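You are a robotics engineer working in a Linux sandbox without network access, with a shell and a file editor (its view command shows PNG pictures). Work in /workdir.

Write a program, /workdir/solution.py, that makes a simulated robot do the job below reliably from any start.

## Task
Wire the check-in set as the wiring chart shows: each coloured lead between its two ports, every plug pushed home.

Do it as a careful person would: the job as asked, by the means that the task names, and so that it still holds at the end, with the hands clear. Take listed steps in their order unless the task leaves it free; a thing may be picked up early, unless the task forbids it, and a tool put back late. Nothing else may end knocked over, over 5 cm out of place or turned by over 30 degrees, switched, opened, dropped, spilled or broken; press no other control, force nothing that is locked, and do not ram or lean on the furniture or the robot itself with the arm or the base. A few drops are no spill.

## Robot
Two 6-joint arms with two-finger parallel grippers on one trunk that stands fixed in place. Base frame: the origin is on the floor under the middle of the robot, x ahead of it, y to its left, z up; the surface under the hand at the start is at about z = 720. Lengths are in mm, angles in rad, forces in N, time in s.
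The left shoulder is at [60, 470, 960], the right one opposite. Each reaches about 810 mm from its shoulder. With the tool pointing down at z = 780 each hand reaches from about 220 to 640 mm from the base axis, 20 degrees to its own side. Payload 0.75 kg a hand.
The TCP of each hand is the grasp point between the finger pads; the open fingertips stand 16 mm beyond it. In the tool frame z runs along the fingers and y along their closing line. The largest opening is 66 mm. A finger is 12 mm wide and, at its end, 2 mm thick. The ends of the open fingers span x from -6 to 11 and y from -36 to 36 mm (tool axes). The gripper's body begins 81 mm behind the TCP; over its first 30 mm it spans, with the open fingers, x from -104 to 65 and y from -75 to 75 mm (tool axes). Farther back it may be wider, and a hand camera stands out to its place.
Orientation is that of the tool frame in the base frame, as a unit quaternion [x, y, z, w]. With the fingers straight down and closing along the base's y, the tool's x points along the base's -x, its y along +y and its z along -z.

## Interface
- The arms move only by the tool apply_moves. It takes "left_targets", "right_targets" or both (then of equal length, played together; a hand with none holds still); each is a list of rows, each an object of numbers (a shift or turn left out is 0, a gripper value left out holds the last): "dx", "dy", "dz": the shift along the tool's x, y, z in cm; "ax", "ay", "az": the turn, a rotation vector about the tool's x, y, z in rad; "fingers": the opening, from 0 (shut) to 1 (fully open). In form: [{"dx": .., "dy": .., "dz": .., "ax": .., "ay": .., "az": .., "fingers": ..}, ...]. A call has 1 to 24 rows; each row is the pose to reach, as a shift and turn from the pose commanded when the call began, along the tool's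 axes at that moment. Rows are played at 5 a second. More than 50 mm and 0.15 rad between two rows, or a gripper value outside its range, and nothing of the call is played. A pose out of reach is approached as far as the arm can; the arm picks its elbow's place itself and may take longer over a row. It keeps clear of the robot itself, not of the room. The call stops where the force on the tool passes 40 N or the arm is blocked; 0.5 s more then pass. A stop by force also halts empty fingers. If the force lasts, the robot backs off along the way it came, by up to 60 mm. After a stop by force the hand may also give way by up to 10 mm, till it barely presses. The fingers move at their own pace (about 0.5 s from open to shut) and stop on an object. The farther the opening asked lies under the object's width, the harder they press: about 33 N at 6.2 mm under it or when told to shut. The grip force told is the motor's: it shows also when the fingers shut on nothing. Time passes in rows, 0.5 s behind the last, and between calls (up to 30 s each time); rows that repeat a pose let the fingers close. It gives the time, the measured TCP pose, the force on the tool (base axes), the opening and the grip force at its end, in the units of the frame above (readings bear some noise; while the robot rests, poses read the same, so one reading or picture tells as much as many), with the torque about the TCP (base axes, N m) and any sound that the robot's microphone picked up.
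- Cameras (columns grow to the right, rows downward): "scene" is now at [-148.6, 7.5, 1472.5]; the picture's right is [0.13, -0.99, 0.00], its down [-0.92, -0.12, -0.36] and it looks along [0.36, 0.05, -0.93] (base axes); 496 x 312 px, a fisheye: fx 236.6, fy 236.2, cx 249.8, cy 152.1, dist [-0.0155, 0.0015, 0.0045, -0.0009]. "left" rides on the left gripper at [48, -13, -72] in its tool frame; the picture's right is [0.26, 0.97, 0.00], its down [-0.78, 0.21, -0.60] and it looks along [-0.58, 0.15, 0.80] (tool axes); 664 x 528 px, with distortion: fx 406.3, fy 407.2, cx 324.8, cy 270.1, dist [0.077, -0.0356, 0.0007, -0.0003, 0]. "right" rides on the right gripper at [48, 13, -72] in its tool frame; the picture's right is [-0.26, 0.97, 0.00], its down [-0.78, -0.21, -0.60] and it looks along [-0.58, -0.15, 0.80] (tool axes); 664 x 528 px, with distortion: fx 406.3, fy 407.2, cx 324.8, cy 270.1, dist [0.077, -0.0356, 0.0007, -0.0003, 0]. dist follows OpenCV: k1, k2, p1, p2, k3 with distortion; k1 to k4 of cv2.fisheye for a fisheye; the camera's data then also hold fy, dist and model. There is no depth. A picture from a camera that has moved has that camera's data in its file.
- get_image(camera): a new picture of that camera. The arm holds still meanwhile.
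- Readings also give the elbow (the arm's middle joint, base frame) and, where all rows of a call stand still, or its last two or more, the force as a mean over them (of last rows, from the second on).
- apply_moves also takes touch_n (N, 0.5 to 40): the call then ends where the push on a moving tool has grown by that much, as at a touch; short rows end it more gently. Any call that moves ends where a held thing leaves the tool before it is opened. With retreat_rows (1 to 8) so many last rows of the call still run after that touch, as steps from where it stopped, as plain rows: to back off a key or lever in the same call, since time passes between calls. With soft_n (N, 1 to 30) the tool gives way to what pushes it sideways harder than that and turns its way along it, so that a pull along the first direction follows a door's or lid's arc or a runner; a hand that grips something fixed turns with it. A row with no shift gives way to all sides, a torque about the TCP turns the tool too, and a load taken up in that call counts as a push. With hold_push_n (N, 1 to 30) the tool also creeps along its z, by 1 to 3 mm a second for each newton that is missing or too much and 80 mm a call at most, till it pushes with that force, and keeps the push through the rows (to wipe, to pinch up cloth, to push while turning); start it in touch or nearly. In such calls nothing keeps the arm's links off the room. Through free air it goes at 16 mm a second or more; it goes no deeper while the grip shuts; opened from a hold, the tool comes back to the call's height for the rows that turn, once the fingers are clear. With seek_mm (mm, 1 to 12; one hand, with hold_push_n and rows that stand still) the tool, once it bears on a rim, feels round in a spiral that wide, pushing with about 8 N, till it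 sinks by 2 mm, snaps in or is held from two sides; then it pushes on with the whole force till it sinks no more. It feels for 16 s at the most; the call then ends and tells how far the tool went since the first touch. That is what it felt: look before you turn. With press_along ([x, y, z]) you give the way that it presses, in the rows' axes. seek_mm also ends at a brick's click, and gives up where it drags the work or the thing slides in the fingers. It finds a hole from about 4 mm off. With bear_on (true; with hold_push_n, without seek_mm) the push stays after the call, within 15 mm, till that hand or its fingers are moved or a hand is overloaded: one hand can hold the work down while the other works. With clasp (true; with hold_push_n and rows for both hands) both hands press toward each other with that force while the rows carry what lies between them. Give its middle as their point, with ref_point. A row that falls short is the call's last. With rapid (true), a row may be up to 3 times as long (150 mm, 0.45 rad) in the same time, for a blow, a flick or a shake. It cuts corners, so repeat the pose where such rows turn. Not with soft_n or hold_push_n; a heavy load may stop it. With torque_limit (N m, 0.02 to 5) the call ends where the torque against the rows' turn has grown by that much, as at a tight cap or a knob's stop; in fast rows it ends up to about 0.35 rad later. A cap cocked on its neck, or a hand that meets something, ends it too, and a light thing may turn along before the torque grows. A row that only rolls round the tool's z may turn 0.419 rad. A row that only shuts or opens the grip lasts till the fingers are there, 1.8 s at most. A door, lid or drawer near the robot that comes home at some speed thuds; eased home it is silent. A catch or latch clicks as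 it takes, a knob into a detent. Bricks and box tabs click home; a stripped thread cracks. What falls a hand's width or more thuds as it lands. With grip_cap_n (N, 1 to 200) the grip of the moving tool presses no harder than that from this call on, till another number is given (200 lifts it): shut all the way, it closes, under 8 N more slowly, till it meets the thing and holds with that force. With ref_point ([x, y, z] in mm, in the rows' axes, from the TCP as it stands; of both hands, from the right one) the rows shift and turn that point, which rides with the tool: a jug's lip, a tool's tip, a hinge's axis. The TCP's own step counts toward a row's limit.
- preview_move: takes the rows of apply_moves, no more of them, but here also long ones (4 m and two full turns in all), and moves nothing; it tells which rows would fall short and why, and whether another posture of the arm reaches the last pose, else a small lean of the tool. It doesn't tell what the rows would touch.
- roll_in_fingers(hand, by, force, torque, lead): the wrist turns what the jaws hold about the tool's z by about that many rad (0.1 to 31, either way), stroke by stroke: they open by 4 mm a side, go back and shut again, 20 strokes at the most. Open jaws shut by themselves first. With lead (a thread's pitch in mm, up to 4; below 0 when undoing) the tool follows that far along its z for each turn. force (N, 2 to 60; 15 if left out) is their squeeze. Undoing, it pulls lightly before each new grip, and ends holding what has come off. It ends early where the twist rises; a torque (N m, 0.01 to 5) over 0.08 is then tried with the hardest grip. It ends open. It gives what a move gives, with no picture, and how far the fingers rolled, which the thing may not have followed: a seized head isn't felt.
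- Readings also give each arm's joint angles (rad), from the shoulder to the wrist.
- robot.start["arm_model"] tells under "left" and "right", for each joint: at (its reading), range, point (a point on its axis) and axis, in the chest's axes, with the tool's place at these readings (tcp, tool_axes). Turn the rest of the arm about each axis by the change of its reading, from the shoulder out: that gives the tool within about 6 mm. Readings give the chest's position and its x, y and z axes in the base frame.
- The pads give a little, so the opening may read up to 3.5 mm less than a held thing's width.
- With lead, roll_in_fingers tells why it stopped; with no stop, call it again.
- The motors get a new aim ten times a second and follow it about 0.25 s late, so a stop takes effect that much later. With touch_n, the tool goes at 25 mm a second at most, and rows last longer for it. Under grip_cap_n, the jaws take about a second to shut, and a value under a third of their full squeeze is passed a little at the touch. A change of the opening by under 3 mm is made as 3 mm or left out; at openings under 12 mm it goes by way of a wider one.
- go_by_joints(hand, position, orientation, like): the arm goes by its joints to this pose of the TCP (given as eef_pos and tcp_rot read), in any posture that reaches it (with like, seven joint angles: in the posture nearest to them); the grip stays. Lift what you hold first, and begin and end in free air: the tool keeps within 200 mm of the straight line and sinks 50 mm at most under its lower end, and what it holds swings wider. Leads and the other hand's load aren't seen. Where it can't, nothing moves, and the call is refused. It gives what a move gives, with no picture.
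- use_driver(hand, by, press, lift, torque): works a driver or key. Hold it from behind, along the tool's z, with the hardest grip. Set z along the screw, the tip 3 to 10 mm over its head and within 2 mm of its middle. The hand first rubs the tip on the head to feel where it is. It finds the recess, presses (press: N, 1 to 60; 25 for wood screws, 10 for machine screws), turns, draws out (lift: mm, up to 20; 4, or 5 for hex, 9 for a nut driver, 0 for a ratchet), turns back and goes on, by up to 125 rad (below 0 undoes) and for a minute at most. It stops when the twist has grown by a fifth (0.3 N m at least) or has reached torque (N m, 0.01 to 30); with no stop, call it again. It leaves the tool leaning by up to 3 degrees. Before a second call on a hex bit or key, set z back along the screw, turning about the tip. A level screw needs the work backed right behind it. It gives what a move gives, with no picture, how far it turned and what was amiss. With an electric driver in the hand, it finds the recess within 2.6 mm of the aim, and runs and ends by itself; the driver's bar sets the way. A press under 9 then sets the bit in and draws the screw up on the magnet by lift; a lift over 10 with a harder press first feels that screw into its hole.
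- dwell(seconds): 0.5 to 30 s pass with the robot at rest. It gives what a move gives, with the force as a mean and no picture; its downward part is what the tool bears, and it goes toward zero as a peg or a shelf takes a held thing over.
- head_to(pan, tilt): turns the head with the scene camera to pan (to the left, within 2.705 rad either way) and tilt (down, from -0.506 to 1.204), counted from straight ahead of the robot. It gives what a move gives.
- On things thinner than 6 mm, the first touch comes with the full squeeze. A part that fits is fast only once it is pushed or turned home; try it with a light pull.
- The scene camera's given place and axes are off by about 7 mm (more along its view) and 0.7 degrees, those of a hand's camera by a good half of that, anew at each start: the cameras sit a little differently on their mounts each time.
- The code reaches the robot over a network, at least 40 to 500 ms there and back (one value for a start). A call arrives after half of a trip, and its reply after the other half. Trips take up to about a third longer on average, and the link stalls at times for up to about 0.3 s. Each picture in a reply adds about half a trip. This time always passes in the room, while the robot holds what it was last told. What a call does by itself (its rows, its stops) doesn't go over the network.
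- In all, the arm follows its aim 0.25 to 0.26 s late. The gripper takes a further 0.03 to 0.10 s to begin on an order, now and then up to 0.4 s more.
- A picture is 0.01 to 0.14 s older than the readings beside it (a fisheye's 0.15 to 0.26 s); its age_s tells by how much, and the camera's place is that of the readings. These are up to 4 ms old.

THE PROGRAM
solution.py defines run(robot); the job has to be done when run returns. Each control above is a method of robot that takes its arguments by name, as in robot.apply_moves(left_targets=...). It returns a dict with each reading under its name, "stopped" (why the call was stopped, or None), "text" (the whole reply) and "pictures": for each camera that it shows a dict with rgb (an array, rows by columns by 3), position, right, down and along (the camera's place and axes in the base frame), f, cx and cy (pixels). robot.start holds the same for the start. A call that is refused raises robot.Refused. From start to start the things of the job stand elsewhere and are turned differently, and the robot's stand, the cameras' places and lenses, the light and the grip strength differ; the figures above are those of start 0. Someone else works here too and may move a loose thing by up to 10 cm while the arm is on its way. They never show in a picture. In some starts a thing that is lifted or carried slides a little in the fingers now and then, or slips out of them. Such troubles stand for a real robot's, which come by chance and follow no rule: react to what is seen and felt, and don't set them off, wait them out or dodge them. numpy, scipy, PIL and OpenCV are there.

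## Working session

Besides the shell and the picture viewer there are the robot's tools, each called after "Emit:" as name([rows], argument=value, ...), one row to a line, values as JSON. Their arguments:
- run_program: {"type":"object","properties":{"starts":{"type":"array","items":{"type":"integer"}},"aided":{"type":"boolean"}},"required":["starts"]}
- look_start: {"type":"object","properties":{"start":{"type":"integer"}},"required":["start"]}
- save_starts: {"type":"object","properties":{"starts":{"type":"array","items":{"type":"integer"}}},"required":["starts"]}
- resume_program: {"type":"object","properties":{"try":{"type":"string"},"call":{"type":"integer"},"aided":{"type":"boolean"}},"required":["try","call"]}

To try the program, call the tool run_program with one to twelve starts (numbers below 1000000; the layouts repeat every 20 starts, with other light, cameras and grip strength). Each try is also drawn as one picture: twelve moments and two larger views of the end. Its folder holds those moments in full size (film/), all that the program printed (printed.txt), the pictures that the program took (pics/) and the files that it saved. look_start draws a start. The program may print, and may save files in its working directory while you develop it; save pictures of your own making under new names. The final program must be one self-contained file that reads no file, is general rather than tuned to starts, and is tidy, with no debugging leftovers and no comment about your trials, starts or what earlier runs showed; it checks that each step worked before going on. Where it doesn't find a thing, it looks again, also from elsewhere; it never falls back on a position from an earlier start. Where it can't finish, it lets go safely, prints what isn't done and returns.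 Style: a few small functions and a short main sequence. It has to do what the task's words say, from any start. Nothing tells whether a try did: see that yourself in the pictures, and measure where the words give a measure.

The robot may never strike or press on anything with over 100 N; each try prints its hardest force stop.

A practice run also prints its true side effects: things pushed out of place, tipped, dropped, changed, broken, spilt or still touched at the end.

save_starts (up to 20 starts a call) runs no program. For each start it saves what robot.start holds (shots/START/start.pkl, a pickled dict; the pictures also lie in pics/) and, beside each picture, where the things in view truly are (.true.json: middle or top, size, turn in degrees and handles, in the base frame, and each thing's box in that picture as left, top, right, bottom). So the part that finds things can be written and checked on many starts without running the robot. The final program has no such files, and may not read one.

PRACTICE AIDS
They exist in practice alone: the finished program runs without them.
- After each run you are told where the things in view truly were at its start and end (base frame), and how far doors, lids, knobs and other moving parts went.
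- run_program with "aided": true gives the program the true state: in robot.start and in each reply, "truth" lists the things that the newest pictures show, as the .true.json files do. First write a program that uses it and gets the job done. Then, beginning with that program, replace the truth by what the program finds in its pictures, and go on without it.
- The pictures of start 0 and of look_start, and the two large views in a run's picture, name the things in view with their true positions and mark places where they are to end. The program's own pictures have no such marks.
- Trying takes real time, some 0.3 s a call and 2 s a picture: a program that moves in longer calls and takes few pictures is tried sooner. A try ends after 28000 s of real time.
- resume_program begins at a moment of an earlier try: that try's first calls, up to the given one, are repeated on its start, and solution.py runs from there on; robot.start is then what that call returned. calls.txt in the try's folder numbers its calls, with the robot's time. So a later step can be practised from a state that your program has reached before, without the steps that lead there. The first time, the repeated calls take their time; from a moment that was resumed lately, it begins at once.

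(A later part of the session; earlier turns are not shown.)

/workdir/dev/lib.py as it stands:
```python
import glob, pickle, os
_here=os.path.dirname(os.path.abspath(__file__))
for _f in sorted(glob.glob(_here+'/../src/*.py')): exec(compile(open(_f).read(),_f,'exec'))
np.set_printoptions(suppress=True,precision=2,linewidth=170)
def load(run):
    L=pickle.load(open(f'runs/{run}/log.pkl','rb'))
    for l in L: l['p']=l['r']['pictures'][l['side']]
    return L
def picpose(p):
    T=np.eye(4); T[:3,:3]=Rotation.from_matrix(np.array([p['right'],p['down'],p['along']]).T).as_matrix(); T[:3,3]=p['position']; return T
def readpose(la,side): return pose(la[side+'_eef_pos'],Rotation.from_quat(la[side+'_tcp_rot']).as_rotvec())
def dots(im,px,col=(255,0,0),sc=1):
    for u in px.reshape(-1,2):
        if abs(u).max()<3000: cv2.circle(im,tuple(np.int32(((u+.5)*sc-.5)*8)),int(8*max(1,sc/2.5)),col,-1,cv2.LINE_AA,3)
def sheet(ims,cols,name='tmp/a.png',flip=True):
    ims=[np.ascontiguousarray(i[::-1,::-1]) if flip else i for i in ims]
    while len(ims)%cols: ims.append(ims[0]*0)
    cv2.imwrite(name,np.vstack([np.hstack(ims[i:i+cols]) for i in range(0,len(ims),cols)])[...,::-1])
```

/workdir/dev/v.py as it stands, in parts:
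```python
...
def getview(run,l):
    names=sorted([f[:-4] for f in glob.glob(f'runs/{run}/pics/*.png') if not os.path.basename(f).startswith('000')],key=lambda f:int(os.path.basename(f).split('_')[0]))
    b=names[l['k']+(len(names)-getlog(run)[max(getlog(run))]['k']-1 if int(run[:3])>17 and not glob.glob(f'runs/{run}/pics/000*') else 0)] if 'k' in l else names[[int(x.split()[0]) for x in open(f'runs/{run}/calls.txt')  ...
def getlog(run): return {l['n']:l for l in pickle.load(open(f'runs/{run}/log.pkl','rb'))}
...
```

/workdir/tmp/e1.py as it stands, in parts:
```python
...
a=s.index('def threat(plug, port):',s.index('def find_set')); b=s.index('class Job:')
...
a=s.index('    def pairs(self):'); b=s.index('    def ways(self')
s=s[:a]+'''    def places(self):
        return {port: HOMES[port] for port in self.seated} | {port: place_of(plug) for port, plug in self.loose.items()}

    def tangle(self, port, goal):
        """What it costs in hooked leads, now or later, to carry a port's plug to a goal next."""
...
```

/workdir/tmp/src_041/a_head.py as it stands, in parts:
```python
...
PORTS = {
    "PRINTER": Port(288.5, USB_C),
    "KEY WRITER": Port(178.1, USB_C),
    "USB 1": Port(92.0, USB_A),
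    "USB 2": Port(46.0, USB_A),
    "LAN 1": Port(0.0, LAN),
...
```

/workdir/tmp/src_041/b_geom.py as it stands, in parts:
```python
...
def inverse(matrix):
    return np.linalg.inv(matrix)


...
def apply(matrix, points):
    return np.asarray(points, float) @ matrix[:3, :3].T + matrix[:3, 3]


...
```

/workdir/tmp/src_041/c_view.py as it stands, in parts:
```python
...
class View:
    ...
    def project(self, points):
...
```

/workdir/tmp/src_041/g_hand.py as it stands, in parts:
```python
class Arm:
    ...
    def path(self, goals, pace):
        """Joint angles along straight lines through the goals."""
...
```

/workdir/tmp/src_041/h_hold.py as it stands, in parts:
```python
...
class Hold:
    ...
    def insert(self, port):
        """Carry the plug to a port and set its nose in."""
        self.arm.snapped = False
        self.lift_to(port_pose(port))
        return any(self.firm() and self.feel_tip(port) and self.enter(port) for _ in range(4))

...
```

Emit:
run_program(starts=[202,203,206,207,208,210,212,215,218,225,226,231])

```text
start 202: the program ran to its end; ended at 927 s after 663 calls; force stops 6, the hardest at 40 N; side effects: none; picture: runs/041_start202/film.png
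truly, at the start (base frame, mm): green lead middle [267.0, 183.0, 723.0]; green plug middle [394.0, 205.0, 725.0], turned -111.0 degrees; green plug middle [348.0, 82.0, 725.0], turned -110.0 degrees; orange lead middle [320.0, 77.0, 724.0]; orange plug middle [448.0, 85.0, 725.0], turned -117.0 degrees; orange plug middle [388.0, -32.0, 725.0], turned -117.0 degrees; blue lead middle [249.0, 3.0, 724.0]; blue plug middle [378.0, 27.0, 727.0], turned -110.0 degrees; blue plug middle [333.0, -97.0, 727.0], turned -110.0 degrees; red lead middle [319.0, -323.0, 723.0]; red plug middle [445.0, -292.0, 726.0], turned -107.0 degrees; red plug middle [406.0, -419.0, 726.0], turned -107.0 degrees; short rail middle [325.0, 397.0, 728.0], turned 0.0 degrees
truly, at the end (base frame, mm): green lead middle [363.0, 140.0, 740.0]; green plug middle [466.0, 42.0, 761.0], turned -90.0 degrees; orange lead middle [358.0, 64.0, 740.0]; orange plug middle [466.0, -4.0, 761.0], turned -90.0 degrees; blue lead middle [359.0, -169.0, 739.0]; blue plug middle [469.0, -240.0, 761.0], turned -90.0 degrees; red lead middle [364.0, -247.0, 743.0]; red plug middle [466.0, -142.0, 761.0], turned -90.0 degrees; red plug middle [466.0, -354.0, 761.0], turned -90.0 degrees; short rail middle [325.0, 397.0, 728.0], turned 0.0 degrees; short rail middle [325.0, 443.0, 728.0], turned 0.0 degrees; long rail middle [380.0, 489.0, 728.0], turned 0.0 degrees; long rail middle [380.0, 535.0, 728.0], turned 0.0 degrees; side wall middle [425.0, 588.0, 754.0], turned 0.0 degrees; side wall middle [425.0, 632.0, 754.0], turned 0.0 degrees; wall stand middle [425.0, 610.0, 728.0], turned -90.0 degrees
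[43] r30 bLAN [-136, -51, -20] f-0.3 in@5 ok@33-35/3.2,-0.3 x-0.6 DOOR LOCKS
[122] r30 bLAN [-92, 72, 44] f0.3 in@5 ok@22-42sss/2.0,-0.4 x-0.3 LAN 2
[201] l30 gA [-119, 127, -20] f0.8 in@10 ok@28-35ss/1.1,-0.5 x-0.5 USB 1
[283] l30 gC [-70, 256, 8] f0.2 in@10 ok@22-35ss/1.2,-0.4 x-0.3 PRINTER
[360] r30 rDC [-22, -246, -16] f1.8 in@10 ok@28-35s/1.7,-0.9 x-0.8 DC IN
[439] r20 rDC [-61, -374, -46] f1.4 in@5 ok@33-35/2.2,-0.6 x-0.4 POWER
[511] l25 oC [-19, 127, -33] f0.3 in@20 ok@28-35s/0.3,-0.4 x0.7 KEY WRITER
[583] l30 oA [-79, 12, -27] f1.2 in@5 ok@33-35sss/1.3,-0.3 x-0.6 USB 2
review x-0.4 x-0.6 x-0.7 x-1.1 x-0.3 x-0.9 x-0.5 x-0.9
All leads are plugged in.
calls 663 t 926.9 cpu 79 MB 205

start 203: the program ran to its end; ended at 1131 s after 806 calls; force stops 3, the hardest at 40 N; side effects: none; picture: runs/041_start203/film.png
truly, at the start (base frame, mm): green lead middle [378.0, 177.0, 723.0]; green plug middle [494.0, 232.0, 725.0], turned -95.0 degrees; green plug middle [482.0, 100.0, 725.0], turned -95.0 degrees; orange lead middle [343.0, -150.0, 723.0]; orange plug middle [415.0, -51.0, 725.0], turned -70.0 degrees; orange plug middle [476.0, -167.0, 725.0], turned -72.0 degrees; blue lead middle [314.0, -181.0, 724.0]; blue plug middle [448.0, -105.0, 727.0], turned -81.0 degrees; blue plug middle [401.0, -275.0, 727.0], turned -100.0 degrees; red lead middle [348.0, -343.0, 723.0]; red plug middle [471.0, -304.0, 726.0], turned -103.0 degrees; red plug middle [441.0, -433.0, 726.0], turned -103.0 degrees; short rail middle [375.0, 347.0, 728.0], turned 0.0 degrees; short rail middle [375.0, 393.0, 728.0], turned 0.0 degrees
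truly, at the end (base frame, mm): green lead middle [413.0, 90.0, 739.0]; green plug middle [516.0, 188.0, 761.0], turned -90.0 degrees; orange lead middle [408.0, 10.0, 742.0]; orange plug middle [516.0, 78.0, 761.0], turned -90.0 degrees; blue lead middle [409.0, -217.0, 740.0]; blue plug middle [519.0, -146.0, 761.0], turned -89.0 degrees; blue plug middle [519.0, -290.0, 761.0], turned -90.0 degrees; red lead middle [415.0, -298.0, 740.0]; red plug middle [516.0, -404.0, 761.0], turned -91.0 degrees; short rail middle [375.0, 393.0, 728.0], turned 0.0 degrees; short rail middle [375.0, 347.0, 728.0], turned 0.0 degrees; long rail middle [430.0, 439.0, 728.0], turned 0.0 degrees; long rail middle [430.0, 485.0, 728.0], turned 0.0 degrees; side wall middle [475.0, 538.0, 754.0], turned 0.0 degrees; side wall middle [475.0, 582.0, 754.0], turned 0.0 degrees; wall stand middle [475.0, 560.0, 728.0], turned -90.0 degrees
[49] r30 bLAN [-71, -3, 9] put
[84] l35 gA [-34, 199, -5] f0.9 in@15 ok@33-35ssss/0.7,-0.6 x-1.0 USB 1
[167] l35 gC [-21, 333, 28] f0.2 in@20 ok@28-35/0.6,-0.5 x-0.0 PRINTER
[245] r30 oC [-101, 54, 19] put
[280] DRAW bLAN [-118, -179, -14] drag r0.5 [-208, -151, -25] by [20. 30.] L(0,0,14)r5 w2.2
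[308] r30 bLAN [-111, -175, -32] L(-16,0,0,32)r2 put
[347] r30 oA [-31, -72, -6] f1.4 in@5 ok@28-35ss/1.0,-0.7 x-0.4 USB 2
[423] l30 oC [-45, 151, -1] f0.1 in@15 ok@22-35ss/0.8,-0.2 x0.7 KEY WRITER
[499] r16 rDC [-75, -335, -13] f1.8 in@15 ok@28-35s/1.5,-1.5 x-0.1 POWER
[572] r30 bLAN [-54, -132, -28] f0.9 in@5 ok@28-35s/1.2,-0.4 x-0.4 LAN 2
[642] r30 rDC [-46, -208, -17] f1.8 NOIN@9 f2.0 in@5 ok@28-35/1.4,-0.9 x-0.5 DC IN
[728] r25 bLAN [-45, -248, -30] f0.7 in@5 ok@28-35s/1.3,-0.6 x0.3 DOOR LOCKS
review x-0.5 x-0.2 x-0.6 x-0.1 x-0.3 x-0.8 x0.3 x-0.1
All leads are plugged in.
calls 806 t 1130.9 cpu 138 MB 204

start 206: the program ran to its end; ended at 972 s after 676 calls; force stops 1, the hardest at 40 N; side effects: none; picture: runs/041_start206/film.png
truly, at the start (base frame, mm): green lead middle [395.0, 232.0, 723.0]; green plug middle [504.0, 299.0, 725.0], turned -89.0 degrees; green plug middle [506.0, 167.0, 725.0], turned -89.0 degrees; orange lead middle [351.0, 35.0, 723.0]; orange plug middle [479.0, 29.0, 725.0], turned -124.0 degrees; orange plug middle [406.0, -82.0, 725.0], turned -124.0 degrees; blue lead middle [351.0, -153.0, 723.0]; blue plug middle [480.0, -98.0, 727.0], turned -106.0 degrees; blue plug middle [443.0, -224.0, 727.0], turned -106.0 degrees; red lead middle [389.0, -378.0, 723.0]; red plug middle [498.0, -308.0, 726.0], turned -88.0 degrees; red plug middle [503.0, -440.0, 726.0], turned -88.0 degrees; short rail middle [375.0, 347.0, 728.0], turned 0.0 degrees
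truly, at the end (base frame, mm): green lead middle [413.0, 90.0, 742.0]; green plug middle [516.0, 188.0, 761.0], turned -90.0 degrees; orange lead middle [408.0, 13.0, 740.0]; orange plug middle [516.0, 78.0, 761.0], turned -90.0 degrees; blue lead middle [412.0, -238.0, 740.0]; blue plug middle [519.0, -290.0, 761.0], turned -90.0 degrees; red lead middle [414.0, -298.0, 743.0]; red plug middle [516.0, -404.0, 761.0], turned -91.0 degrees; short rail middle [375.0, 393.0, 728.0], turned 0.0 degrees; short rail middle [375.0, 347.0, 728.0], turned 0.0 degrees; long rail middle [430.0, 439.0, 728.0], turned 0.0 degrees; long rail middle [430.0, 485.0, 728.0], turned 0.0 degrees; side wall middle [475.0, 538.0, 754.0], turned 0.0 degrees; side wall middle [475.0, 582.0, 754.0], turned 0.0 degrees; wall stand middle [475.0, 560.0, 728.0], turned -90.0 degrees; red goal wall middle [364.0, 705.0, 750.0], turned -90.0 degrees
[46] l30 oC [-39, 121, -33] f-0.1 in@15 ok@22-35ss/1.1,-0.2 x-0.2 KEY WRITER
[124] r30 oA [-112, 11, -34] L(-4,0,0,33)r5 f0.9 in@5 ok@22-35ss/1.5,-0.5 x-0.2 USB 2
[206] l35 gA [-10, 268, 1] f0.9 in@5 ok@28-35ss/1.4,-0.6 x0.0 USB 1
[281] DRAW gC [-27, 373, 43] drag l0.5 [-70, 332, 43] by [-47.8 -30. ] L(0,0,21)r5 w2.7
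[311] l30 gC [-73, 344, 42] f-0.4 in@10 ok@22-35/1.2,-0.2 x0.3 PRINTER
[384] r30 bLAN [-39, -1, -16] f0.5 in@5 ok@28-35s/1.0,-0.4 x-0.2 LAN 2
[455] r16 rDC [-13, -339, 2] f1.0 in@5 ok@33-35s/2.2,-1.1 x-0.1 POWER
[523] r30 rDC [-18, -210, -7] f1.6 in@5 ok@28-42s/3.8,-0.9 x-0.2 DC IN
[591] r30 bLAN [-76, -125, 2] L(12,0,0,32)r5 f0.8 in@5 ok@28-35/1.6,-0.8 x-0.2 DOOR LOCKS
review x-0.4 x-0.7 x-0.1 x-0.2 x-0.5 x0.0 x-0.8 x-0.0
All leads are plugged in.
calls 676 t 971.6 cpu 83 MB 203

start 207: the program ran to its end; ended at 901 s after 681 calls; force stops 2, the hardest at 40 N; side effects: none; picture: runs/041_start207/film.png
truly, at the start (base frame, mm): green lead middle [287.0, 283.0, 723.0]; green plug middle [409.0, 323.0, 725.0], turned -103.0 degrees; green plug middle [380.0, 194.0, 725.0], turned -103.0 degrees; orange lead middle [305.0, -48.0, 723.0]; orange plug middle [413.0, 23.0, 725.0], turned -88.0 degrees; orange plug middle [418.0, -109.0, 725.0], turned -88.0 degrees; blue lead middle [336.0, -144.0, 725.0]; blue plug middle [447.0, -75.0, 727.0], turned -88.0 degrees; blue plug middle [451.0, -207.0, 727.0], turned -88.0 degrees; red lead middle [339.0, -241.0, 723.0]; red plug middle [441.0, -163.0, 726.0], turned -83.0 degrees; red plug middle [457.0, -294.0, 726.0], turned -83.0 degrees; short rail middle [325.0, 397.0, 728.0], turned 0.0 degrees; short rail middle [325.0, 443.0, 728.0], turned 0.0 degrees
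truly, at the end (base frame, mm): green lead middle [363.0, 140.0, 742.0]; green plug middle [466.0, 238.0, 761.0], turned -90.0 degrees; orange lead middle [358.0, 62.0, 740.0]; blue lead middle [359.0, -169.0, 740.0]; blue plug middle [469.0, -240.0, 761.0], turned -90.0 degrees; red lead middle [365.0, -248.0, 740.0]; red plug middle [466.0, -142.0, 761.0], turned -90.0 degrees; red plug middle [466.0, -354.0, 762.0], turned -90.0 degrees; short rail middle [325.0, 397.0, 728.0], turned 0.0 degrees; short rail middle [325.0, 443.0, 728.0], turned 0.0 degrees; long rail middle [380.0, 489.0, 728.0], turned 0.0 degrees; long rail middle [380.0, 535.0, 728.0], turned 0.0 degrees; side wall middle [425.0, 588.0, 754.0], turned 0.0 degrees; side wall middle [425.0, 632.0, 754.0], turned 0.0 degrees; wall stand middle [425.0, 610.0, 728.0], turned -90.0 degrees; red goal wall middle [314.0, 755.0, 750.0], turned -90.0 degrees
[43] r30 bLAN [-22, -24, 2] put
[77] l30 oC [-53, 73, 2] f-0.0 in@15 ok@22-35ss/0.5,-0.6 x0.1 KEY WRITER
[156] r30 oA [-47, -61, -30] f1.2 in@10 ok@28-35ss/1.0,-0.8 x-0.3 USB 2
[232] l30 gA [-86, 241, -13] f0.8 in@10 ok@28-35ss/0.9,-0.7 x-0.5 USB 1
[315] l35 gC [-60, 369, 46] f-0.4 in@10 ok@28-35/1.2,-0.7 x-0.4 PRINTER
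[388] r16 bLAN [-21, -153, 22] L(4,0,0,32)r5 f1.3 in@5 ok@28-35s/1.5,-1.4 x-0.1 DOOR LOCKS
[462] r30 bLAN [-60, -135, -7] L(4,0,0,25)r3 f0.3 in@5 ok@28-35s/1.4,-0.3 x0.2 LAN 2
[535] r30 rDC [-25, -111, 2] f1.8 in@10 ok@28-35s/1.8,-1.0 x-0.7 DC IN
[601] r16 rDC [-8, -243, 3] f1.5 in@10 ok@28-35/1.2,-0.8 x0.1 POWER
review x-0.5 x-0.2 x-0.7 x-0.1 x-0.5 x-0.4 x-0.3 x-0.6
All leads are plugged in.
calls 681 t 900.6 cpu 92 MB 205

start 208: the program ran to its end; ended at 1010 s after 718 calls; force stops 4, the hardest at 40 N; side effects: none; picture: runs/041_start208/film.png
truly, at the start (base frame, mm): green lead middle [284.0, 130.0, 723.0]; green plug middle [389.0, 204.0, 725.0], turned -85.0 degrees; green plug middle [400.0, 73.0, 725.0], turned -85.0 degrees; orange lead middle [330.0, -109.0, 723.0]; orange plug middle [412.0, -9.0, 725.0], turned -70.0 degrees; orange plug middle [457.0, -133.0, 725.0], turned -70.0 degrees; blue lead middle [277.0, -22.0, 724.0]; blue plug middle [394.0, 36.0, 727.0], turned -94.0 degrees; blue plug middle [386.0, -95.0, 727.0], turned -93.0 degrees; red lead middle [281.0, -317.0, 723.0]; red plug middle [391.0, -249.0, 726.0], turned -89.0 degrees; red plug middle [393.0, -381.0, 726.0], turned -89.0 degrees; short rail middle [325.0, 397.0, 728.0], turned 0.0 degrees; short rail middle [325.0, 443.0, 728.0], turned 0.0 degrees; wiring chart middle [747.0, 25.0, 853.0], turned -99.0 degrees
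truly, at the end (base frame, mm): green lead middle [363.0, 141.0, 740.0]; green plug middle [466.0, 42.0, 761.0], turned -91.0 degrees; orange lead middle [358.0, 61.0, 740.0]; orange plug middle [466.0, -4.0, 761.0], turned -90.0 degrees; blue lead middle [359.0, -166.0, 740.0]; red lead middle [364.0, -249.0, 742.0]; red plug middle [466.0, -354.0, 761.0], turned -90.0 degrees; short rail middle [325.0, 397.0, 728.0], turned 0.0 degrees; short rail middle [325.0, 443.0, 728.0], turned 0.0 degrees; long rail middle [380.0, 489.0, 728.0], turned 0.0 degrees; long rail middle [380.0, 535.0, 728.0], turned 0.0 degrees; side wall middle [425.0, 588.0, 754.0], turned 0.0 degrees; side wall middle [425.0, 632.0, 754.0], turned 0.0 degrees; wall stand middle [425.0, 610.0, 728.0], turned -90.0 degrees
[43] r30 bLAN [-83, -46, -4] put
[79] r25 oA [-10, -78, 20] put
[117] r30 rDC [-75, -199, 1] f2.1 in@10 ok@28-35s/1.9,-1.3 x0.1 DC IN
[195] r20 rDC [-71, -334, -37] f1.3 in@10 ok@33-35/1.5,-1.2 x-0.0 POWER
[272] r30 bLAN [-74, 89, 33] f1.0 in@5 ok@28-35s/1.2,-0.7 x0.0 LAN 2
[347] l30 oC [-55, 44, 12] f-0.1 in@15 ok@22-35s/0.5,-0.6 x0.9 KEY WRITER
[423] r30 bLAN [-66, -156, -8] f0.3 in@5 ok@28-35s/1.5,-0.2 x-0.3 DOOR LOCKS
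[496] r30 oA [-30, 7, -10] f1.0 in@5 ok@22-35s/0.6,-0.9 x-0.0 USB 2
[565] l30 gC [-77, 256, 5] f-1.0 in@15 ok@22-35s/0.3,0.1 x-0.2 PRINTER
[636] l30 gA [-65, 122, -3] f0.6 in@10 ok@33-35sss/0.8,-0.4 x-0.3 USB 1
review x-0.1 x0.8 x-0.3 x-0.1 x-0.3 x-0.2 x-0.1 x-0.0
All leads are plugged in.
calls 718 t 1010.0 cpu 103 MB 203

start 210: the program ran to its end; ended at 907 s after 701 calls; force stops 4, the hardest at 40 N; side effects: none; picture: runs/041_start210/film.png
truly, at the start (base frame, mm): green lead middle [283.0, 155.0, 723.0]; green plug middle [411.0, 164.0, 725.0], turned -117.0 degrees; green plug middle [352.0, 46.0, 725.0], turned -117.0 degrees; orange lead middle [313.0, -115.0, 723.0]; orange plug middle [411.0, -35.0, 725.0], turned -82.0 degrees; orange plug middle [433.0, -165.0, 725.0], turned -82.0 degrees; blue lead middle [257.0, -150.0, 724.0]; blue plug middle [361.0, -75.0, 728.0], turned -84.0 degrees; blue plug middle [378.0, -203.0, 727.0], turned -85.0 degrees; red lead middle [269.0, -289.0, 723.0]; red plug middle [394.0, -254.0, 726.0], turned -105.0 degrees; red plug middle [360.0, -381.0, 726.0], turned -105.0 degrees; short rail middle [325.0, 397.0, 728.0], turned 0.0 degrees; wiring chart middle [743.0, -61.0, 853.0], turned -92.0 degrees; short rail middle [325.0, 443.0, 728.0], turned 0.0 degrees
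truly, at the end (base frame, mm): green lead middle [363.0, 141.0, 740.0]; green plug middle [466.0, 238.0, 761.0], turned -90.0 degrees; orange lead middle [358.0, 63.0, 740.0]; blue lead middle [359.0, -167.0, 739.0]; blue plug middle [469.0, -240.0, 761.0], turned -90.0 degrees; red lead middle [364.0, -247.0, 742.0]; red plug middle [466.0, -142.0, 761.0], turned -90.0 degrees; red plug middle [466.0, -354.0, 761.0], turned -90.0 degrees; short rail middle [325.0, 397.0, 728.0], turned 0.0 degrees; short rail middle [325.0, 443.0, 728.0], turned 0.0 degrees; long rail middle [380.0, 489.0, 728.0], turned 0.0 degrees; long rail middle [380.0, 535.0, 728.0], turned 0.0 degrees; side wall middle [425.0, 588.0, 754.0], turned 0.0 degrees; side wall middle [425.0, 632.0, 754.0], turned 0.0 degrees; wall stand middle [425.0, 610.0, 728.0], turned -90.0 degrees
[43] r30 bLAN [-108, -23, 6] put
[76] l25 gC [-56, 208, -26] f0.1 in@15 ok@22-35/1.0,-0.9 x-0.3 PRINTER
[154] l25 gA [-115, 89, -35] f0.7 in@10 ok@28-35ss/1.0,-0.8 x-0.3 USB 1
[233] l30 oC [-55, 18, 8] f0.3 in@15 ok@22-35s/0.1,-0.6 x-0.4 KEY WRITER
[308] DRAW oA [-31, -118, -37] drag r0.5 [-28, -121, -37] by [-44.3  30. ] L(0,0,33)r5 w15.7
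[335] r30 oA [-72, -87, -47] L(20,0,0,33)r4 f1.1 in@10 ok@33-35ssss/1.0,-0.7 x0.0 USB 2
[417] r30 bLAN [-101, -109, -59] f1.3 in@5 ok@28-35s/1.2,-0.6 x0.1 LAN 2
[486] r30 rDC [-72, -207, -15] f1.4 in@10 ok@22-35ss/1.5,-1.1 x-0.4 DC IN
[554] r30 bLAN [-90, -156, -13] f0.8 in@5 ok@28-35s/1.4,-0.6 x-0.4 DOOR LOCKS
[621] r20 rDC [-107, -338, -49] f1.4 in@10 ok@33-35/1.7,-1.0 x-0.1 POWER
review x-0.3 x-0.3 x-0.2 x-0.3 x0.1 x-0.1 x-1.0 x-0.7
All leads are plugged in.
calls 701 t 907.3 cpu 99 MB 204

start 212: the program ran to its end; ended at 877 s after 692 calls; force stops 4, the hardest at 40 N; side effects: none; picture: runs/041_start212/film.png
truly, at the start (base frame, mm): green lead middle [341.0, 174.0, 723.0]; green plug middle [406.0, 284.0, 725.0], turned -61.0 degrees; green plug middle [470.0, 169.0, 725.0], turned -61.0 degrees; orange lead middle [323.0, 51.0, 725.0]; orange plug middle [437.0, 105.0, 726.0], turned -95.0 degrees; orange plug middle [430.0, -19.0, 725.0], turned -96.0 degrees; blue lead middle [376.0, 7.0, 723.0]; blue plug middle [502.0, 39.0, 727.0], turned -105.0 degrees; blue plug middle [467.0, -88.0, 727.0], turned -106.0 degrees; red lead middle [363.0, -375.0, 723.0]; red plug middle [445.0, -276.0, 726.0], turned -70.0 degrees; red plug middle [490.0, -400.0, 726.0], turned -70.0 degrees; short rail middle [375.0, 397.0, 728.0], turned 0.0 degrees; short rail middle [375.0, 443.0, 728.0], turned 0.0 degrees
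truly, at the end (base frame, mm): green lead middle [413.0, 141.0, 742.0]; green plug middle [516.0, 42.0, 761.0], turned -91.0 degrees; orange lead middle [408.0, 62.0, 739.0]; orange plug middle [516.0, -4.0, 761.0], turned -90.0 degrees; blue lead middle [409.0, -169.0, 739.0]; red lead middle [414.0, -247.0, 743.0]; red plug middle [516.0, -354.0, 761.0], turned -90.0 degrees; short rail middle [375.0, 397.0, 728.0], turned 0.0 degrees; short rail middle [375.0, 443.0, 728.0], turned 0.0 degrees; long rail middle [430.0, 489.0, 728.0], turned 0.0 degrees; long rail middle [430.0, 535.0, 728.0], turned 0.0 degrees; side wall middle [475.0, 588.0, 754.0], turned 0.0 degrees; side wall middle [475.0, 632.0, 754.0], turned 0.0 degrees; wall stand middle [475.0, 610.0, 728.0], turned -90.0 degrees; red goal wall middle [364.0, 755.0, 750.0], turned -90.0 degrees; corner post middle [304.0, 760.0, 762.0], turned -90.0 degrees
[43] r35 oA [-86, 29, -6] put
[79] r30 bLAN [-52, -41, -16] f-0.8 in@5 ok@33-35/2.1,0.0 x-0.8 DOOR LOCKS
[158] r35 bLAN [-18, 94, 41] f0.4 in@5 ok@33-35ss/1.4,-0.0 x-0.2 LAN 2
[236] r35 oA [-69, 102, 38] f-0.1 in@10 ok@28-35ss/0.4,0.1 x-0.0 USB 2
[314] l30 oC [-77, 159, -3] f-0.6 in@15 ok@28-35s/0.8,-0.2 x0.2 KEY WRITER
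[393] r16 rDC [-71, -222, 19] f0.6 in@10 ok@28-35ss/1.7,-1.3 x-0.1 DC IN
[471] r25 rDC [-27, -347, -35] f0.9 in@5 ok@28-35s/1.5,-1.5 x0.0 POWER
[542] l30 gC [-112, 341, 29] f-0.9 in@10 ok@28-35/1.1,-0.6 x-0.2 PRINTER
[611] l30 gA [-48, 226, 29] f0.3 in@10 ok@28-35ss/1.0,-0.5 x-0.1 USB 1
review x-0.3 x-0.5 x-0.3 x-0.3 x-0.0 x-0.2 x-0.7 x-0.2
All leads are plugged in.
calls 692 t 877.1 cpu 96 MB 203

start 215: the program ran to its end; ended at 1036 s after 689 calls; force stops 3, the hardest at 40 N; side effects: none; picture: runs/041_start215/film.png
truly, at the start (base frame, mm): green lead middle [294.0, 202.0, 723.0]; green plug middle [422.0, 208.0, 725.0], turned -118.0 degrees; green plug middle [360.0, 91.0, 725.0], turned -118.0 degrees; orange lead middle [296.0, -184.0, 724.0]; orange plug middle [348.0, -67.0, 726.0], turned -54.0 degrees; orange plug middle [425.0, -174.0, 725.0], turned -55.0 degrees; blue lead middle [268.0, -169.0, 724.0]; blue plug middle [392.0, -119.0, 727.0], turned -101.0 degrees; blue plug middle [367.0, -250.0, 728.0], turned -94.0 degrees; red lead middle [305.0, -337.0, 723.0]; red plug middle [432.0, -316.0, 726.0], turned -111.0 degrees; red plug middle [384.0, -439.0, 726.0], turned -111.0 degrees; short rail middle [325.0, 347.0, 728.0], turned 0.0 degrees
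truly, at the end (base frame, mm): green lead middle [363.0, 90.0, 740.0]; green plug middle [466.0, 188.0, 761.0], turned -90.0 degrees; orange lead middle [358.0, 11.0, 740.0]; orange plug middle [466.0, 78.0, 761.0], turned -90.0 degrees; blue lead middle [359.0, -223.0, 739.0]; blue plug middle [469.0, -146.0, 761.0], turned -90.0 degrees; red lead middle [364.0, -297.0, 743.0]; red plug middle [466.0, -192.0, 761.0], turned -90.0 degrees; red plug middle [466.0, -404.0, 761.0], turned -90.0 degrees; short rail middle [325.0, 393.0, 728.0], turned 0.0 degrees; short rail middle [325.0, 347.0, 728.0], turned 0.0 degrees; long rail middle [380.0, 439.0, 728.0], turned 0.0 degrees; long rail middle [380.0, 485.0, 728.0], turned 0.0 degrees; side wall middle [425.0, 538.0, 754.0], turned 0.0 degrees; side wall middle [425.0, 582.0, 754.0], turned 0.0 degrees; wall stand middle [425.0, 560.0, 728.0], turned -90.0 degrees
[50] l35 gA [-107, 185, -28] f0.2 in@10 ok@33-35sss/1.1,-0.0 x-0.5 USB 1
[128] l30 gC [-42, 307, 25] f-0.1 in@20 ok@22-35s/0.2,-0.2 x-0.5 PRINTER
[208] r20 oC [-120, 42, 36] put
[244] r30 oA [-37, -71, -12] f1.3 in@10 ok@22-35s/0.9,-0.7 x0.2 USB 2
[320] l30 oC [-44, 155, 1] f-0.3 in@15 ok@22-35ss/0.6,-0.3 x2.0 KEY WRITER
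[393] r30 rDC [-33, -221, -21] f1.7 in@10 ok@28-35s/1.9,-1.1 x-0.3 DC IN
[468] r16 rDC [-82, -346, -41] f1.4 in@15 ok@28-35s/1.4,-1.5 x-0.2 POWER
[541] r25 bLAN [-102, -150, -15] f0.7 in@10 ok@33-35/1.4,-0.2 x-0.3 DOOR LOCKS
[609] r30 bLAN [-75, -17, 14] f1.4 in@5 ok@28-35s/1.4,-0.9 x-0.3 LAN 2
review x-0.5 x-0.4 x-0.9 x-0.2 x0.1 x-0.4 x-1.2 x-0.7
All leads are plugged in.
calls 689 t 1036.0 cpu 113 MB 203

start 218: the program ran to its end; ended at 926 s after 714 calls; force stops 9, the hardest at 40 N; side effects: none; picture: runs/041_start218/film.png
truly, at the start (base frame, mm): green lead middle [328.0, 197.0, 723.0]; green plug middle [406.0, 299.0, 725.0], turned -68.0 degrees; green plug middle [456.0, 177.0, 725.0], turned -68.0 degrees; orange lead middle [368.0, -60.0, 723.0]; orange plug middle [452.0, -152.0, 725.0], turned -100.0 degrees; blue lead middle [351.0, -58.0, 724.0]; blue plug middle [444.0, 31.0, 727.0], turned -78.0 degrees; blue plug middle [477.0, -91.0, 727.0], turned -74.0 degrees; red lead middle [378.0, -302.0, 723.0]; red plug middle [500.0, -259.0, 726.0], turned -101.0 degrees; short rail middle [375.0, 397.0, 728.0], turned 0.0 degrees; short rail middle [375.0, 443.0, 728.0], turned 0.0 degrees
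truly, at the end (base frame, mm): green lead middle [413.0, 141.0, 740.0]; green plug middle [516.0, 238.0, 761.0], turned -90.0 degrees; orange lead middle [408.0, 63.0, 740.0]; blue lead middle [409.0, -166.0, 739.0]; red lead middle [414.0, -248.0, 742.0]; red plug middle [516.0, -354.0, 761.0], turned -90.0 degrees; short rail middle [375.0, 397.0, 728.0], turned 0.0 degrees; short rail middle [375.0, 443.0, 728.0], turned 0.0 degrees; long rail middle [430.0, 489.0, 728.0], turned 0.0 degrees; long rail middle [430.0, 535.0, 728.0], turned 0.0 degrees; side wall middle [475.0, 588.0, 754.0], turned 0.0 degrees; side wall middle [475.0, 632.0, 754.0], turned 0.0 degrees; wall stand middle [475.0, 610.0, 728.0], turned -90.0 degrees
[43] r16 rDC [-42, -342, -12] f1.4 in@5 ok@33-35s/1.8,-1.4 x-0.6 POWER
[119] l30 gC [-110, 356, 21] f-0.1 in@15 ok@22-42ss/1.0,-0.2 x-0.5 PRINTER
[197] r30 bLAN [-43, -38, 16] f0.2 in@5 ok@28-35ss/0.9,-0.6 x-0.3 DOOR LOCKS
[276] r35 oA [-63, -104, -9] put
[307] r30 bLAN [-78, 80, 48] f1.3 in@5 ok@28-35ss/1.8,-0.9 x0.0 LAN 2
[381] l30 gA [-62, 232, 24] f0.8 in@10 ok@28-35ss/1.0,-0.4 x-0.3 USB 1
[453] DRAW rDC [-15, -212, -12] drag r0.5 [-91, -194, -17] by [-59.7 -30. ] L(-8,12,0)r5 w2.6
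[479] l35 oC [-20, 28, -12] f0.5 in@15 ok@28-35s/0.7,-0.2 x-0.5 KEY WRITER
[565] r30 rDC [-74, -237, -13] f1.6 in@10 ok@28-35s/1.3,-0.7 x-1.0 DC IN
[636] r35 oA [-38, -4, -15] f1.5 in@5 ok@28-35ss/1.9,-0.8 x-0.2 USB 2
review x-0.4 x-0.2 x-0.5 x-0.2 x-0.1 x-0.2 x-0.6 x-0.1
All leads are plugged in.
calls 714 t 925.4 cpu 91 MB 204

start 225: the program ran to its end; ended at 910 s after 702 calls; force stops 4, the hardest at 44 N; side effects: none; picture: runs/041_start225/film.png
truly, at the start (base frame, mm): green lead middle [262.0, 72.0, 724.0]; green plug middle [355.0, 173.0, 725.0], turned -69.0 degrees; green plug middle [378.0, 38.0, 725.0], turned -71.0 degrees; orange lead middle [290.0, -43.0, 724.0]; orange plug middle [401.0, -14.0, 726.0], turned -111.0 degrees; orange plug middle [391.0, -134.0, 725.0], turned -108.0 degrees; blue lead middle [289.0, -138.0, 723.0]; blue plug middle [409.0, -84.0, 727.0], turned -96.0 degrees; blue plug middle [394.0, -215.0, 727.0], turned -96.0 degrees; red lead middle [322.0, -272.0, 723.0]; red plug middle [458.0, -272.0, 726.0], turned -125.0 degrees; red plug middle [382.0, -380.0, 726.0], turned -125.0 degrees; short rail middle [325.0, 397.0, 728.0], turned 0.0 degrees
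truly, at the end (base frame, mm): green lead middle [363.0, 140.0, 742.0]; green plug middle [466.0, 42.0, 761.0], turned -91.0 degrees; orange lead middle [358.0, 63.0, 740.0]; orange plug middle [466.0, 128.0, 761.0], turned -90.0 degrees; orange plug middle [466.0, -4.0, 761.0], turned -90.0 degrees; blue lead middle [359.0, -172.0, 739.0]; blue plug middle [469.0, -240.0, 761.0], turned -90.0 degrees; red lead middle [364.0, -254.0, 742.0]; red plug middle [466.0, -142.0, 761.0], turned -90.0 degrees; red plug middle [466.0, -354.0, 761.0], turned -90.0 degrees; short rail middle [325.0, 397.0, 728.0], turned 0.0 degrees; short rail middle [325.0, 443.0, 728.0], turned 0.0 degrees; long rail middle [380.0, 489.0, 728.0], turned 0.0 degrees; long rail middle [380.0, 535.0, 728.0], turned 0.0 degrees; side wall middle [425.0, 588.0, 754.0], turned 0.0 degrees; side wall middle [425.0, 632.0, 754.0], turned 0.0 degrees
[50] l30 oC [-66, 31, -21] f0.1 in@15 ok@22-35ss/0.6,-0.1 x-0.3 KEY WRITER
[129] r30 oA [-75, -86, -39] f1.1 in@15 ok@22-35s/1.1,-0.6 x-0.1 USB 2
[224] r30 rDC [-10, -229, -34] f1.2 in@5 ok@28-35ss/2.5,-0.9 x-0.3 DC IN
[303] r20 rDC [-87, -338, -42] f1.2 in@10 ok@33-35/2.6,-1.0 x-0.4 POWER
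[380] r30 bLAN [-75, -166, -6] f-0.9 in@5 ok@28-42ss/3.8,-0.3 x-0.5 DOOR LOCKS
[458] r30 bLAN [-59, -34, 4] f1.0 in@10 ok@28-35ss/1.1,-0.0 x-0.6 LAN 2
[529] l30 gC [-111, 227, 17] put
[557] l30 gA [-71, 94, -14] f1.1 in@10 ok@28-35ss/1.3,-1.0 x-0.5 USB 1
[622] l30 gC [-44, 291, 19] f0.1 in@20 ok@22-35s/0.9,-0.6 x-0.6 PRINTER
review x-0.3 x-0.5 x-0.6 x-0.3 x-0.2 x-0.3 x-0.7 x-0.4
All leads are plugged in.
calls 702 t 909.6 cpu 88 MB 207

start 226: the program ran to its end; ended at 943 s after 700 calls; force stops 4, the hardest at 40 N; side effects: none; picture: runs/041_start226/film.png
truly, at the start (base frame, mm): green lead middle [395.0, 232.0, 723.0]; green plug middle [504.0, 299.0, 725.0], turned -89.0 degrees; green plug middle [506.0, 167.0, 725.0], turned -89.0 degrees; orange lead middle [351.0, 35.0, 723.0]; orange plug middle [479.0, 29.0, 725.0], turned -124.0 degrees; orange plug middle [406.0, -82.0, 725.0], turned -124.0 degrees; blue lead middle [351.0, -153.0, 723.0]; blue plug middle [480.0, -98.0, 727.0], turned -106.0 degrees; blue plug middle [443.0, -224.0, 727.0], turned -106.0 degrees; red lead middle [389.0, -378.0, 723.0]; red plug middle [498.0, -308.0, 726.0], turned -88.0 degrees; red plug middle [503.0, -440.0, 726.0], turned -88.0 degrees; short rail middle [375.0, 347.0, 728.0], turned 0.0 degrees
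truly, at the end (base frame, mm): green lead middle [413.0, 90.0, 742.0]; green plug middle [516.0, 188.0, 761.0], turned -90.0 degrees; orange lead middle [408.0, 13.0, 740.0]; orange plug middle [516.0, 78.0, 761.0], turned -90.0 degrees; blue lead middle [412.0, -238.0, 740.0]; blue plug middle [519.0, -290.0, 761.0], turned -90.0 degrees; red lead middle [414.0, -298.0, 743.0]; red plug middle [516.0, -404.0, 761.0], turned -91.0 degrees; short rail middle [375.0, 393.0, 728.0], turned 0.0 degrees; short rail middle [375.0, 347.0, 728.0], turned 0.0 degrees; long rail middle [430.0, 439.0, 728.0], turned 0.0 degrees; long rail middle [430.0, 485.0, 728.0], turned 0.0 degrees; side wall middle [475.0, 538.0, 754.0], turned 0.0 degrees; side wall middle [475.0, 582.0, 754.0], turned 0.0 degrees; wall stand middle [475.0, 560.0, 728.0], turned -90.0 degrees; red goal wall middle [364.0, 705.0, 750.0], turned -90.0 degrees
[44] l30 oC [-39, 121, -33] f-0.3 in@15 ok@22-35s/0.5,-0.2 x-0.8 KEY WRITER
[121] r30 oA [-112, 11, -33] L(-4,0,0,33)r5 f1.1 in@5 ok@22-35ss/1.2,-0.6 x-0.1 USB 2
[203] l35 gA [-10, 268, 1] f1.3 in@5 ok@28-35sss/2.0,-0.8 x-0.5 USB 1
[281] DRAW gC [-26, 372, 43] drag l0.5 [-69, 331, 44] by [-48.6 -30. ] L(0,0,21)r5 w2.5
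[309] l30 gC [-75, 344, 43] f-0.5 in@20 ok@22-35/1.3,-0.7 x-0.6 PRINTER
[384] r30 bLAN [-39, 0, -16] f0.3 in@5 ok@33-35ss/2.5,-0.6 x0.0 LAN 2
[453] r16 rDC [-12, -340, 2] f1.0 NOIN@0 f1.2 in@5 ok@28-35s/2.0,-1.3 x0.2 POWER
[553] r30 rDC [-18, -210, -8] f1.2 in@5 ok@28-35/1.8,-1.0 x-0.2 DC IN
[619] r30 bLAN [-76, -125, 2] L(12,0,0,32)r5 f-1.2 in@5 ok@28-35s/1.5,-0.4 x-0.4 DOOR LOCKS
review x-0.8 x-0.5 x-0.4 x-0.2 x-0.1 x-0.4 x-0.6 x-0.4
All leads are plugged in.
calls 700 t 942.7 cpu 85 MB 204

start 231: the program ran to its end; ended at 828 s after 685 calls; force stops 6, the hardest at 40 N; side effects: none; picture: runs/041_start231/film.png
truly, at the start (base frame, mm): green lead middle [307.0, 53.0, 723.0]; green plug middle [411.0, 128.0, 725.0], turned -85.0 degrees; green plug middle [422.0, -3.0, 725.0], turned -85.0 degrees; orange lead middle [269.0, -34.0, 724.0]; orange plug middle [354.0, 63.0, 725.0], turned -72.0 degrees; orange plug middle [394.0, -63.0, 725.0], turned -72.0 degrees; blue lead middle [335.0, -204.0, 723.0]; blue plug middle [454.0, -153.0, 727.0], turned -97.0 degrees; blue plug middle [440.0, -285.0, 727.0], turned -96.0 degrees; red lead middle [274.0, -324.0, 724.0]; short rail middle [325.0, 347.0, 728.0], turned 0.0 degrees
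truly, at the end (base frame, mm): green lead middle [363.0, 91.0, 740.0]; green plug middle [466.0, -8.0, 761.0], turned -90.0 degrees; orange lead middle [358.0, 12.0, 740.0]; orange plug middle [466.0, -54.0, 761.0], turned -90.0 degrees; blue lead middle [359.0, -217.0, 739.0]; blue plug middle [469.0, -146.0, 761.0], turned -90.0 degrees; red lead middle [364.0, -298.0, 743.0]; red plug middle [466.0, -192.0, 761.0], turned -90.0 degrees; red plug middle [466.0, -404.0, 761.0], turned -90.0 degrees; short rail middle [325.0, 393.0, 728.0], turned 0.0 degrees; short rail middle [325.0, 347.0, 728.0], turned 0.0 degrees; long rail middle [380.0, 439.0, 728.0], turned 0.0 degrees; long rail middle [380.0, 485.0, 728.0], turned 0.0 degrees; side wall middle [425.0, 538.0, 754.0], turned 0.0 degrees; side wall middle [425.0, 582.0, 754.0], turned 0.0 degrees; wall stand middle [425.0, 560.0, 728.0], turned -90.0 degrees
[45] r30 bLAN [-14, -55, -7] f0.4 in@5 ok@28-35s/1.0,-0.1 x0.2 LAN 2
[125] r20 bLAN [-29, -187, -8] f0.7 in@5 ok@33-35s/3.3,-0.6 x-0.5 DOOR LOCKS
[220] r16 rDC [-117, -110, 30] f1.3 in@10 ok@28-35s/1.6,-1.2 x-0.4 DC IN
[296] r16 rDC [-60, -241, -4] f1.0 in@15 ok@33-35s/2.3,-1.2 x0.2 POWER
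[372] l30 oC [-112, 168, 18] f-0.6 in@15 ok@22-35s/0.6,-0.0 x1.4 KEY WRITER
[444] r30 oA [-69, 38, -3] f0.0 in@5 ok@22-35s/1.3,-0.5 x0.2 USB 2
[529] l30 gC [-55, 230, 5] f-1.5 in@15 ok@22-42s/4.3,-0.8 x0.1 PRINTER
[601] l30 gA [-43, 96, -13] f0.1 in@5 ok@28-35ss/1.2,-0.4 x0.1 USB 1
review x-0.1 x0.1 x0.2 x-0.1 x-0.1 x-0.5 x-0.9 x-0.0
All leads are plugged in.
calls 685 t 827.6 cpu 92 MB 206
```

```bash
cd /workdir && ls runs/041_start206 runs/041_start206/film && cat dev/top.py
```

```text
runs/041_start206:
calls.pkl
calls.txt
film
film.png
log.pkl
log.txt
pics
printed.txt
solution.py

runs/041_start206/film:
00_0s.png
01_38s.png
02_77s.png
03_117s.png
04_167s.png
05_241s.png
06_300s.png
07_425s.png
08_593s.png
09_732s.png
10_857s.png
11_972s.png
import sys,re; sys.path.insert(0,'dev')
from v import *
# top.py run cols scale [idx...] : mosaic from above of each search
def mosaic(run,L,ns,sc=1.0,x0=-300,x1=20,y0=-450,y1=430):
    X,Y=np.meshgrid(np.arange(x1,x0,-1/sc),np.arange(y1,y0,-1/sc),indexing='ij'); G=np.stack([X,Y,0*X+4],-1)
    out=np.zeros(X.shape+(3,),np.uint8); best=np.full(X.shape,1e9)
    for n in ns:
        l=L[n]; v,p=getview(run,l); cam=l['tool']@l['mount']; v=v.without(finger_bodies(l['mount'],l['opening']))
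        px=v.project(apply(inverse(cam),G)).astype(np.float32)
        ok=cv2.remap(v.clear,px,None,cv2.INTER_NEAREST)>0
        d=np.where(ok,np.hypot(Y-cam[1,3],0.3*(X-cam[0,3]))/cam[2,3],1e9); m=d<best
        out[m]=cv2.remap(p['rgb'],px,None,cv2.INTER_LINEAR)[m]; best=np.minimum(best,d)
    for q in PORTS.values(): cv2.circle(out,(int((y1-q.y)*sc),int(x1*sc)),3,(255,0,255),-1)
    return out
if __name__=='__main__':
    run=sys.argv[1]; L=getlog(run); cols=int(sys.argv[2]); sc=float(sys.argv[3]); ims=[]
    S=[(int(m[2]),int(m[1])) for m in (re.match(r'\[(\d+)\] SEARCH from (\d+)',l) for l in open(f'runs/{run}/log.txt')) if m]
    for k,(a,b) in enumerate(S):
        if len(sys.argv)>4 and str(k) not in sys.argv[4:]: continue
        im=mosaic(run,L,[n for n in L if a<n<=b],sc); cv2.putText(im,f"{k}: {b}",(5,18),0,.6,(0,255,255),2); ims.append(im)
    sheet(ims,cols,flip=False)
```

View /workdir/runs/041_start206/film.png

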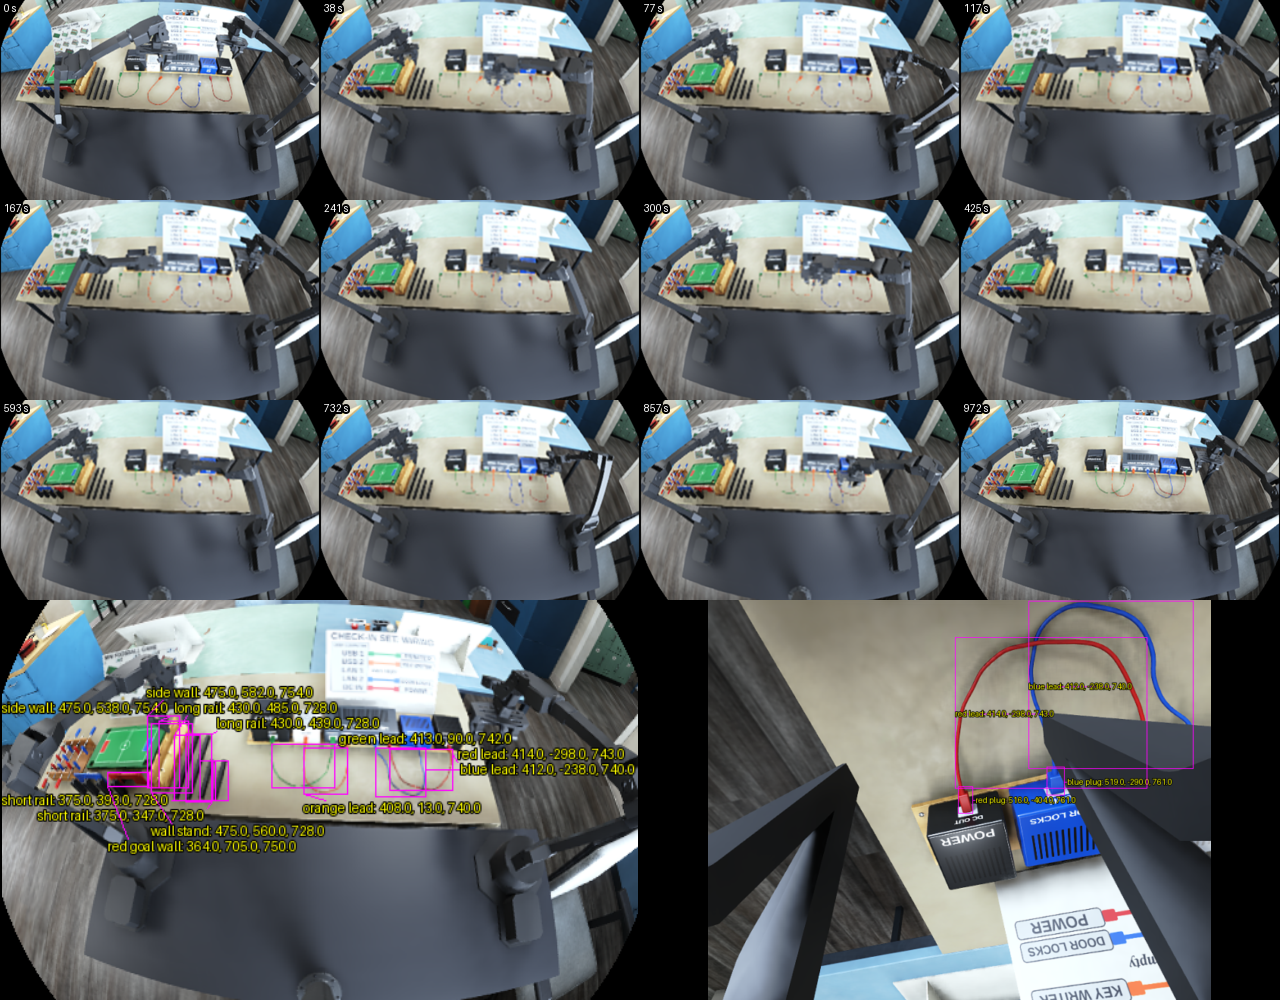

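```bash
cd /workdir && cat > dev/final.py <<'E'
import sys,glob,os,cv2,numpy as np
# final.py run... : the last close-ups of each try, one row a try
rows=[]
for run in sys.argv[1:]:
    fs=sorted(glob.glob(run+'/pics/*.png'),key=lambda f:int(os.path.basename(f).split('_')[0]))[-8:]
    ims=[]
    for f in fs:
        im=cv2.imread(f); cx=275 if 'left' in f else 375
        im=cv2.getRectSubPix(im,(170,150),(cx,int(os.environ.get('CY',335))))
        ims.append(cv2.resize(im[::-1,::-1],None,fx=1.3,fy=1.3,interpolation=cv2.INTER_CUBIC))
    row=np.hstack(ims); cv2.putText(row,run.split('start')[-1],(3,16),0,.6,(0,255,255),2); rows.append(row)
cv2.imwrite('tmp/a.png',np.vstack(rows))
E
python3 - <<'E'
import sys; sys.path.insert(0,'dev')
from v import *
run='041_start206'; L=getlog(run)
for n in sorted(L)[-8:]:
    l=L[n]; v,p=getview(run,l); cam=l['tool']@l['mount']
    y=min((q.y for q in PORTS.values()),key=lambda y:abs(y-l['tool'][1,3]))
    print(l['side'],y,v.project(apply(inverse(cam),(-10,y,41))))
E
```

```text
right -304.0 [345.34 266.9 ]
right -190.0 [351.89 261.75]
right -92.0 [353.61 268.24]
right -46.0 [351.34 266.1 ]
right 46.0 [352.97 271.53]
right 92.0 [353.59 269.42]
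left 178.1 [306.   282.56]
left 288.5 [298.59 271.26]
```

```bash
cd /workdir && sed -i "s/cx=275 if 'left' in f else 375/cx=302 if 'left' in f else 352/; s/'CY',335/'CY',255/; s/(170,150)/(170,124)/" dev/final.py && python3 dev/final.py runs/041_start2{02,03,06,07,08,10,12,15,18,25,26,31}
```

```text
(no output)
```

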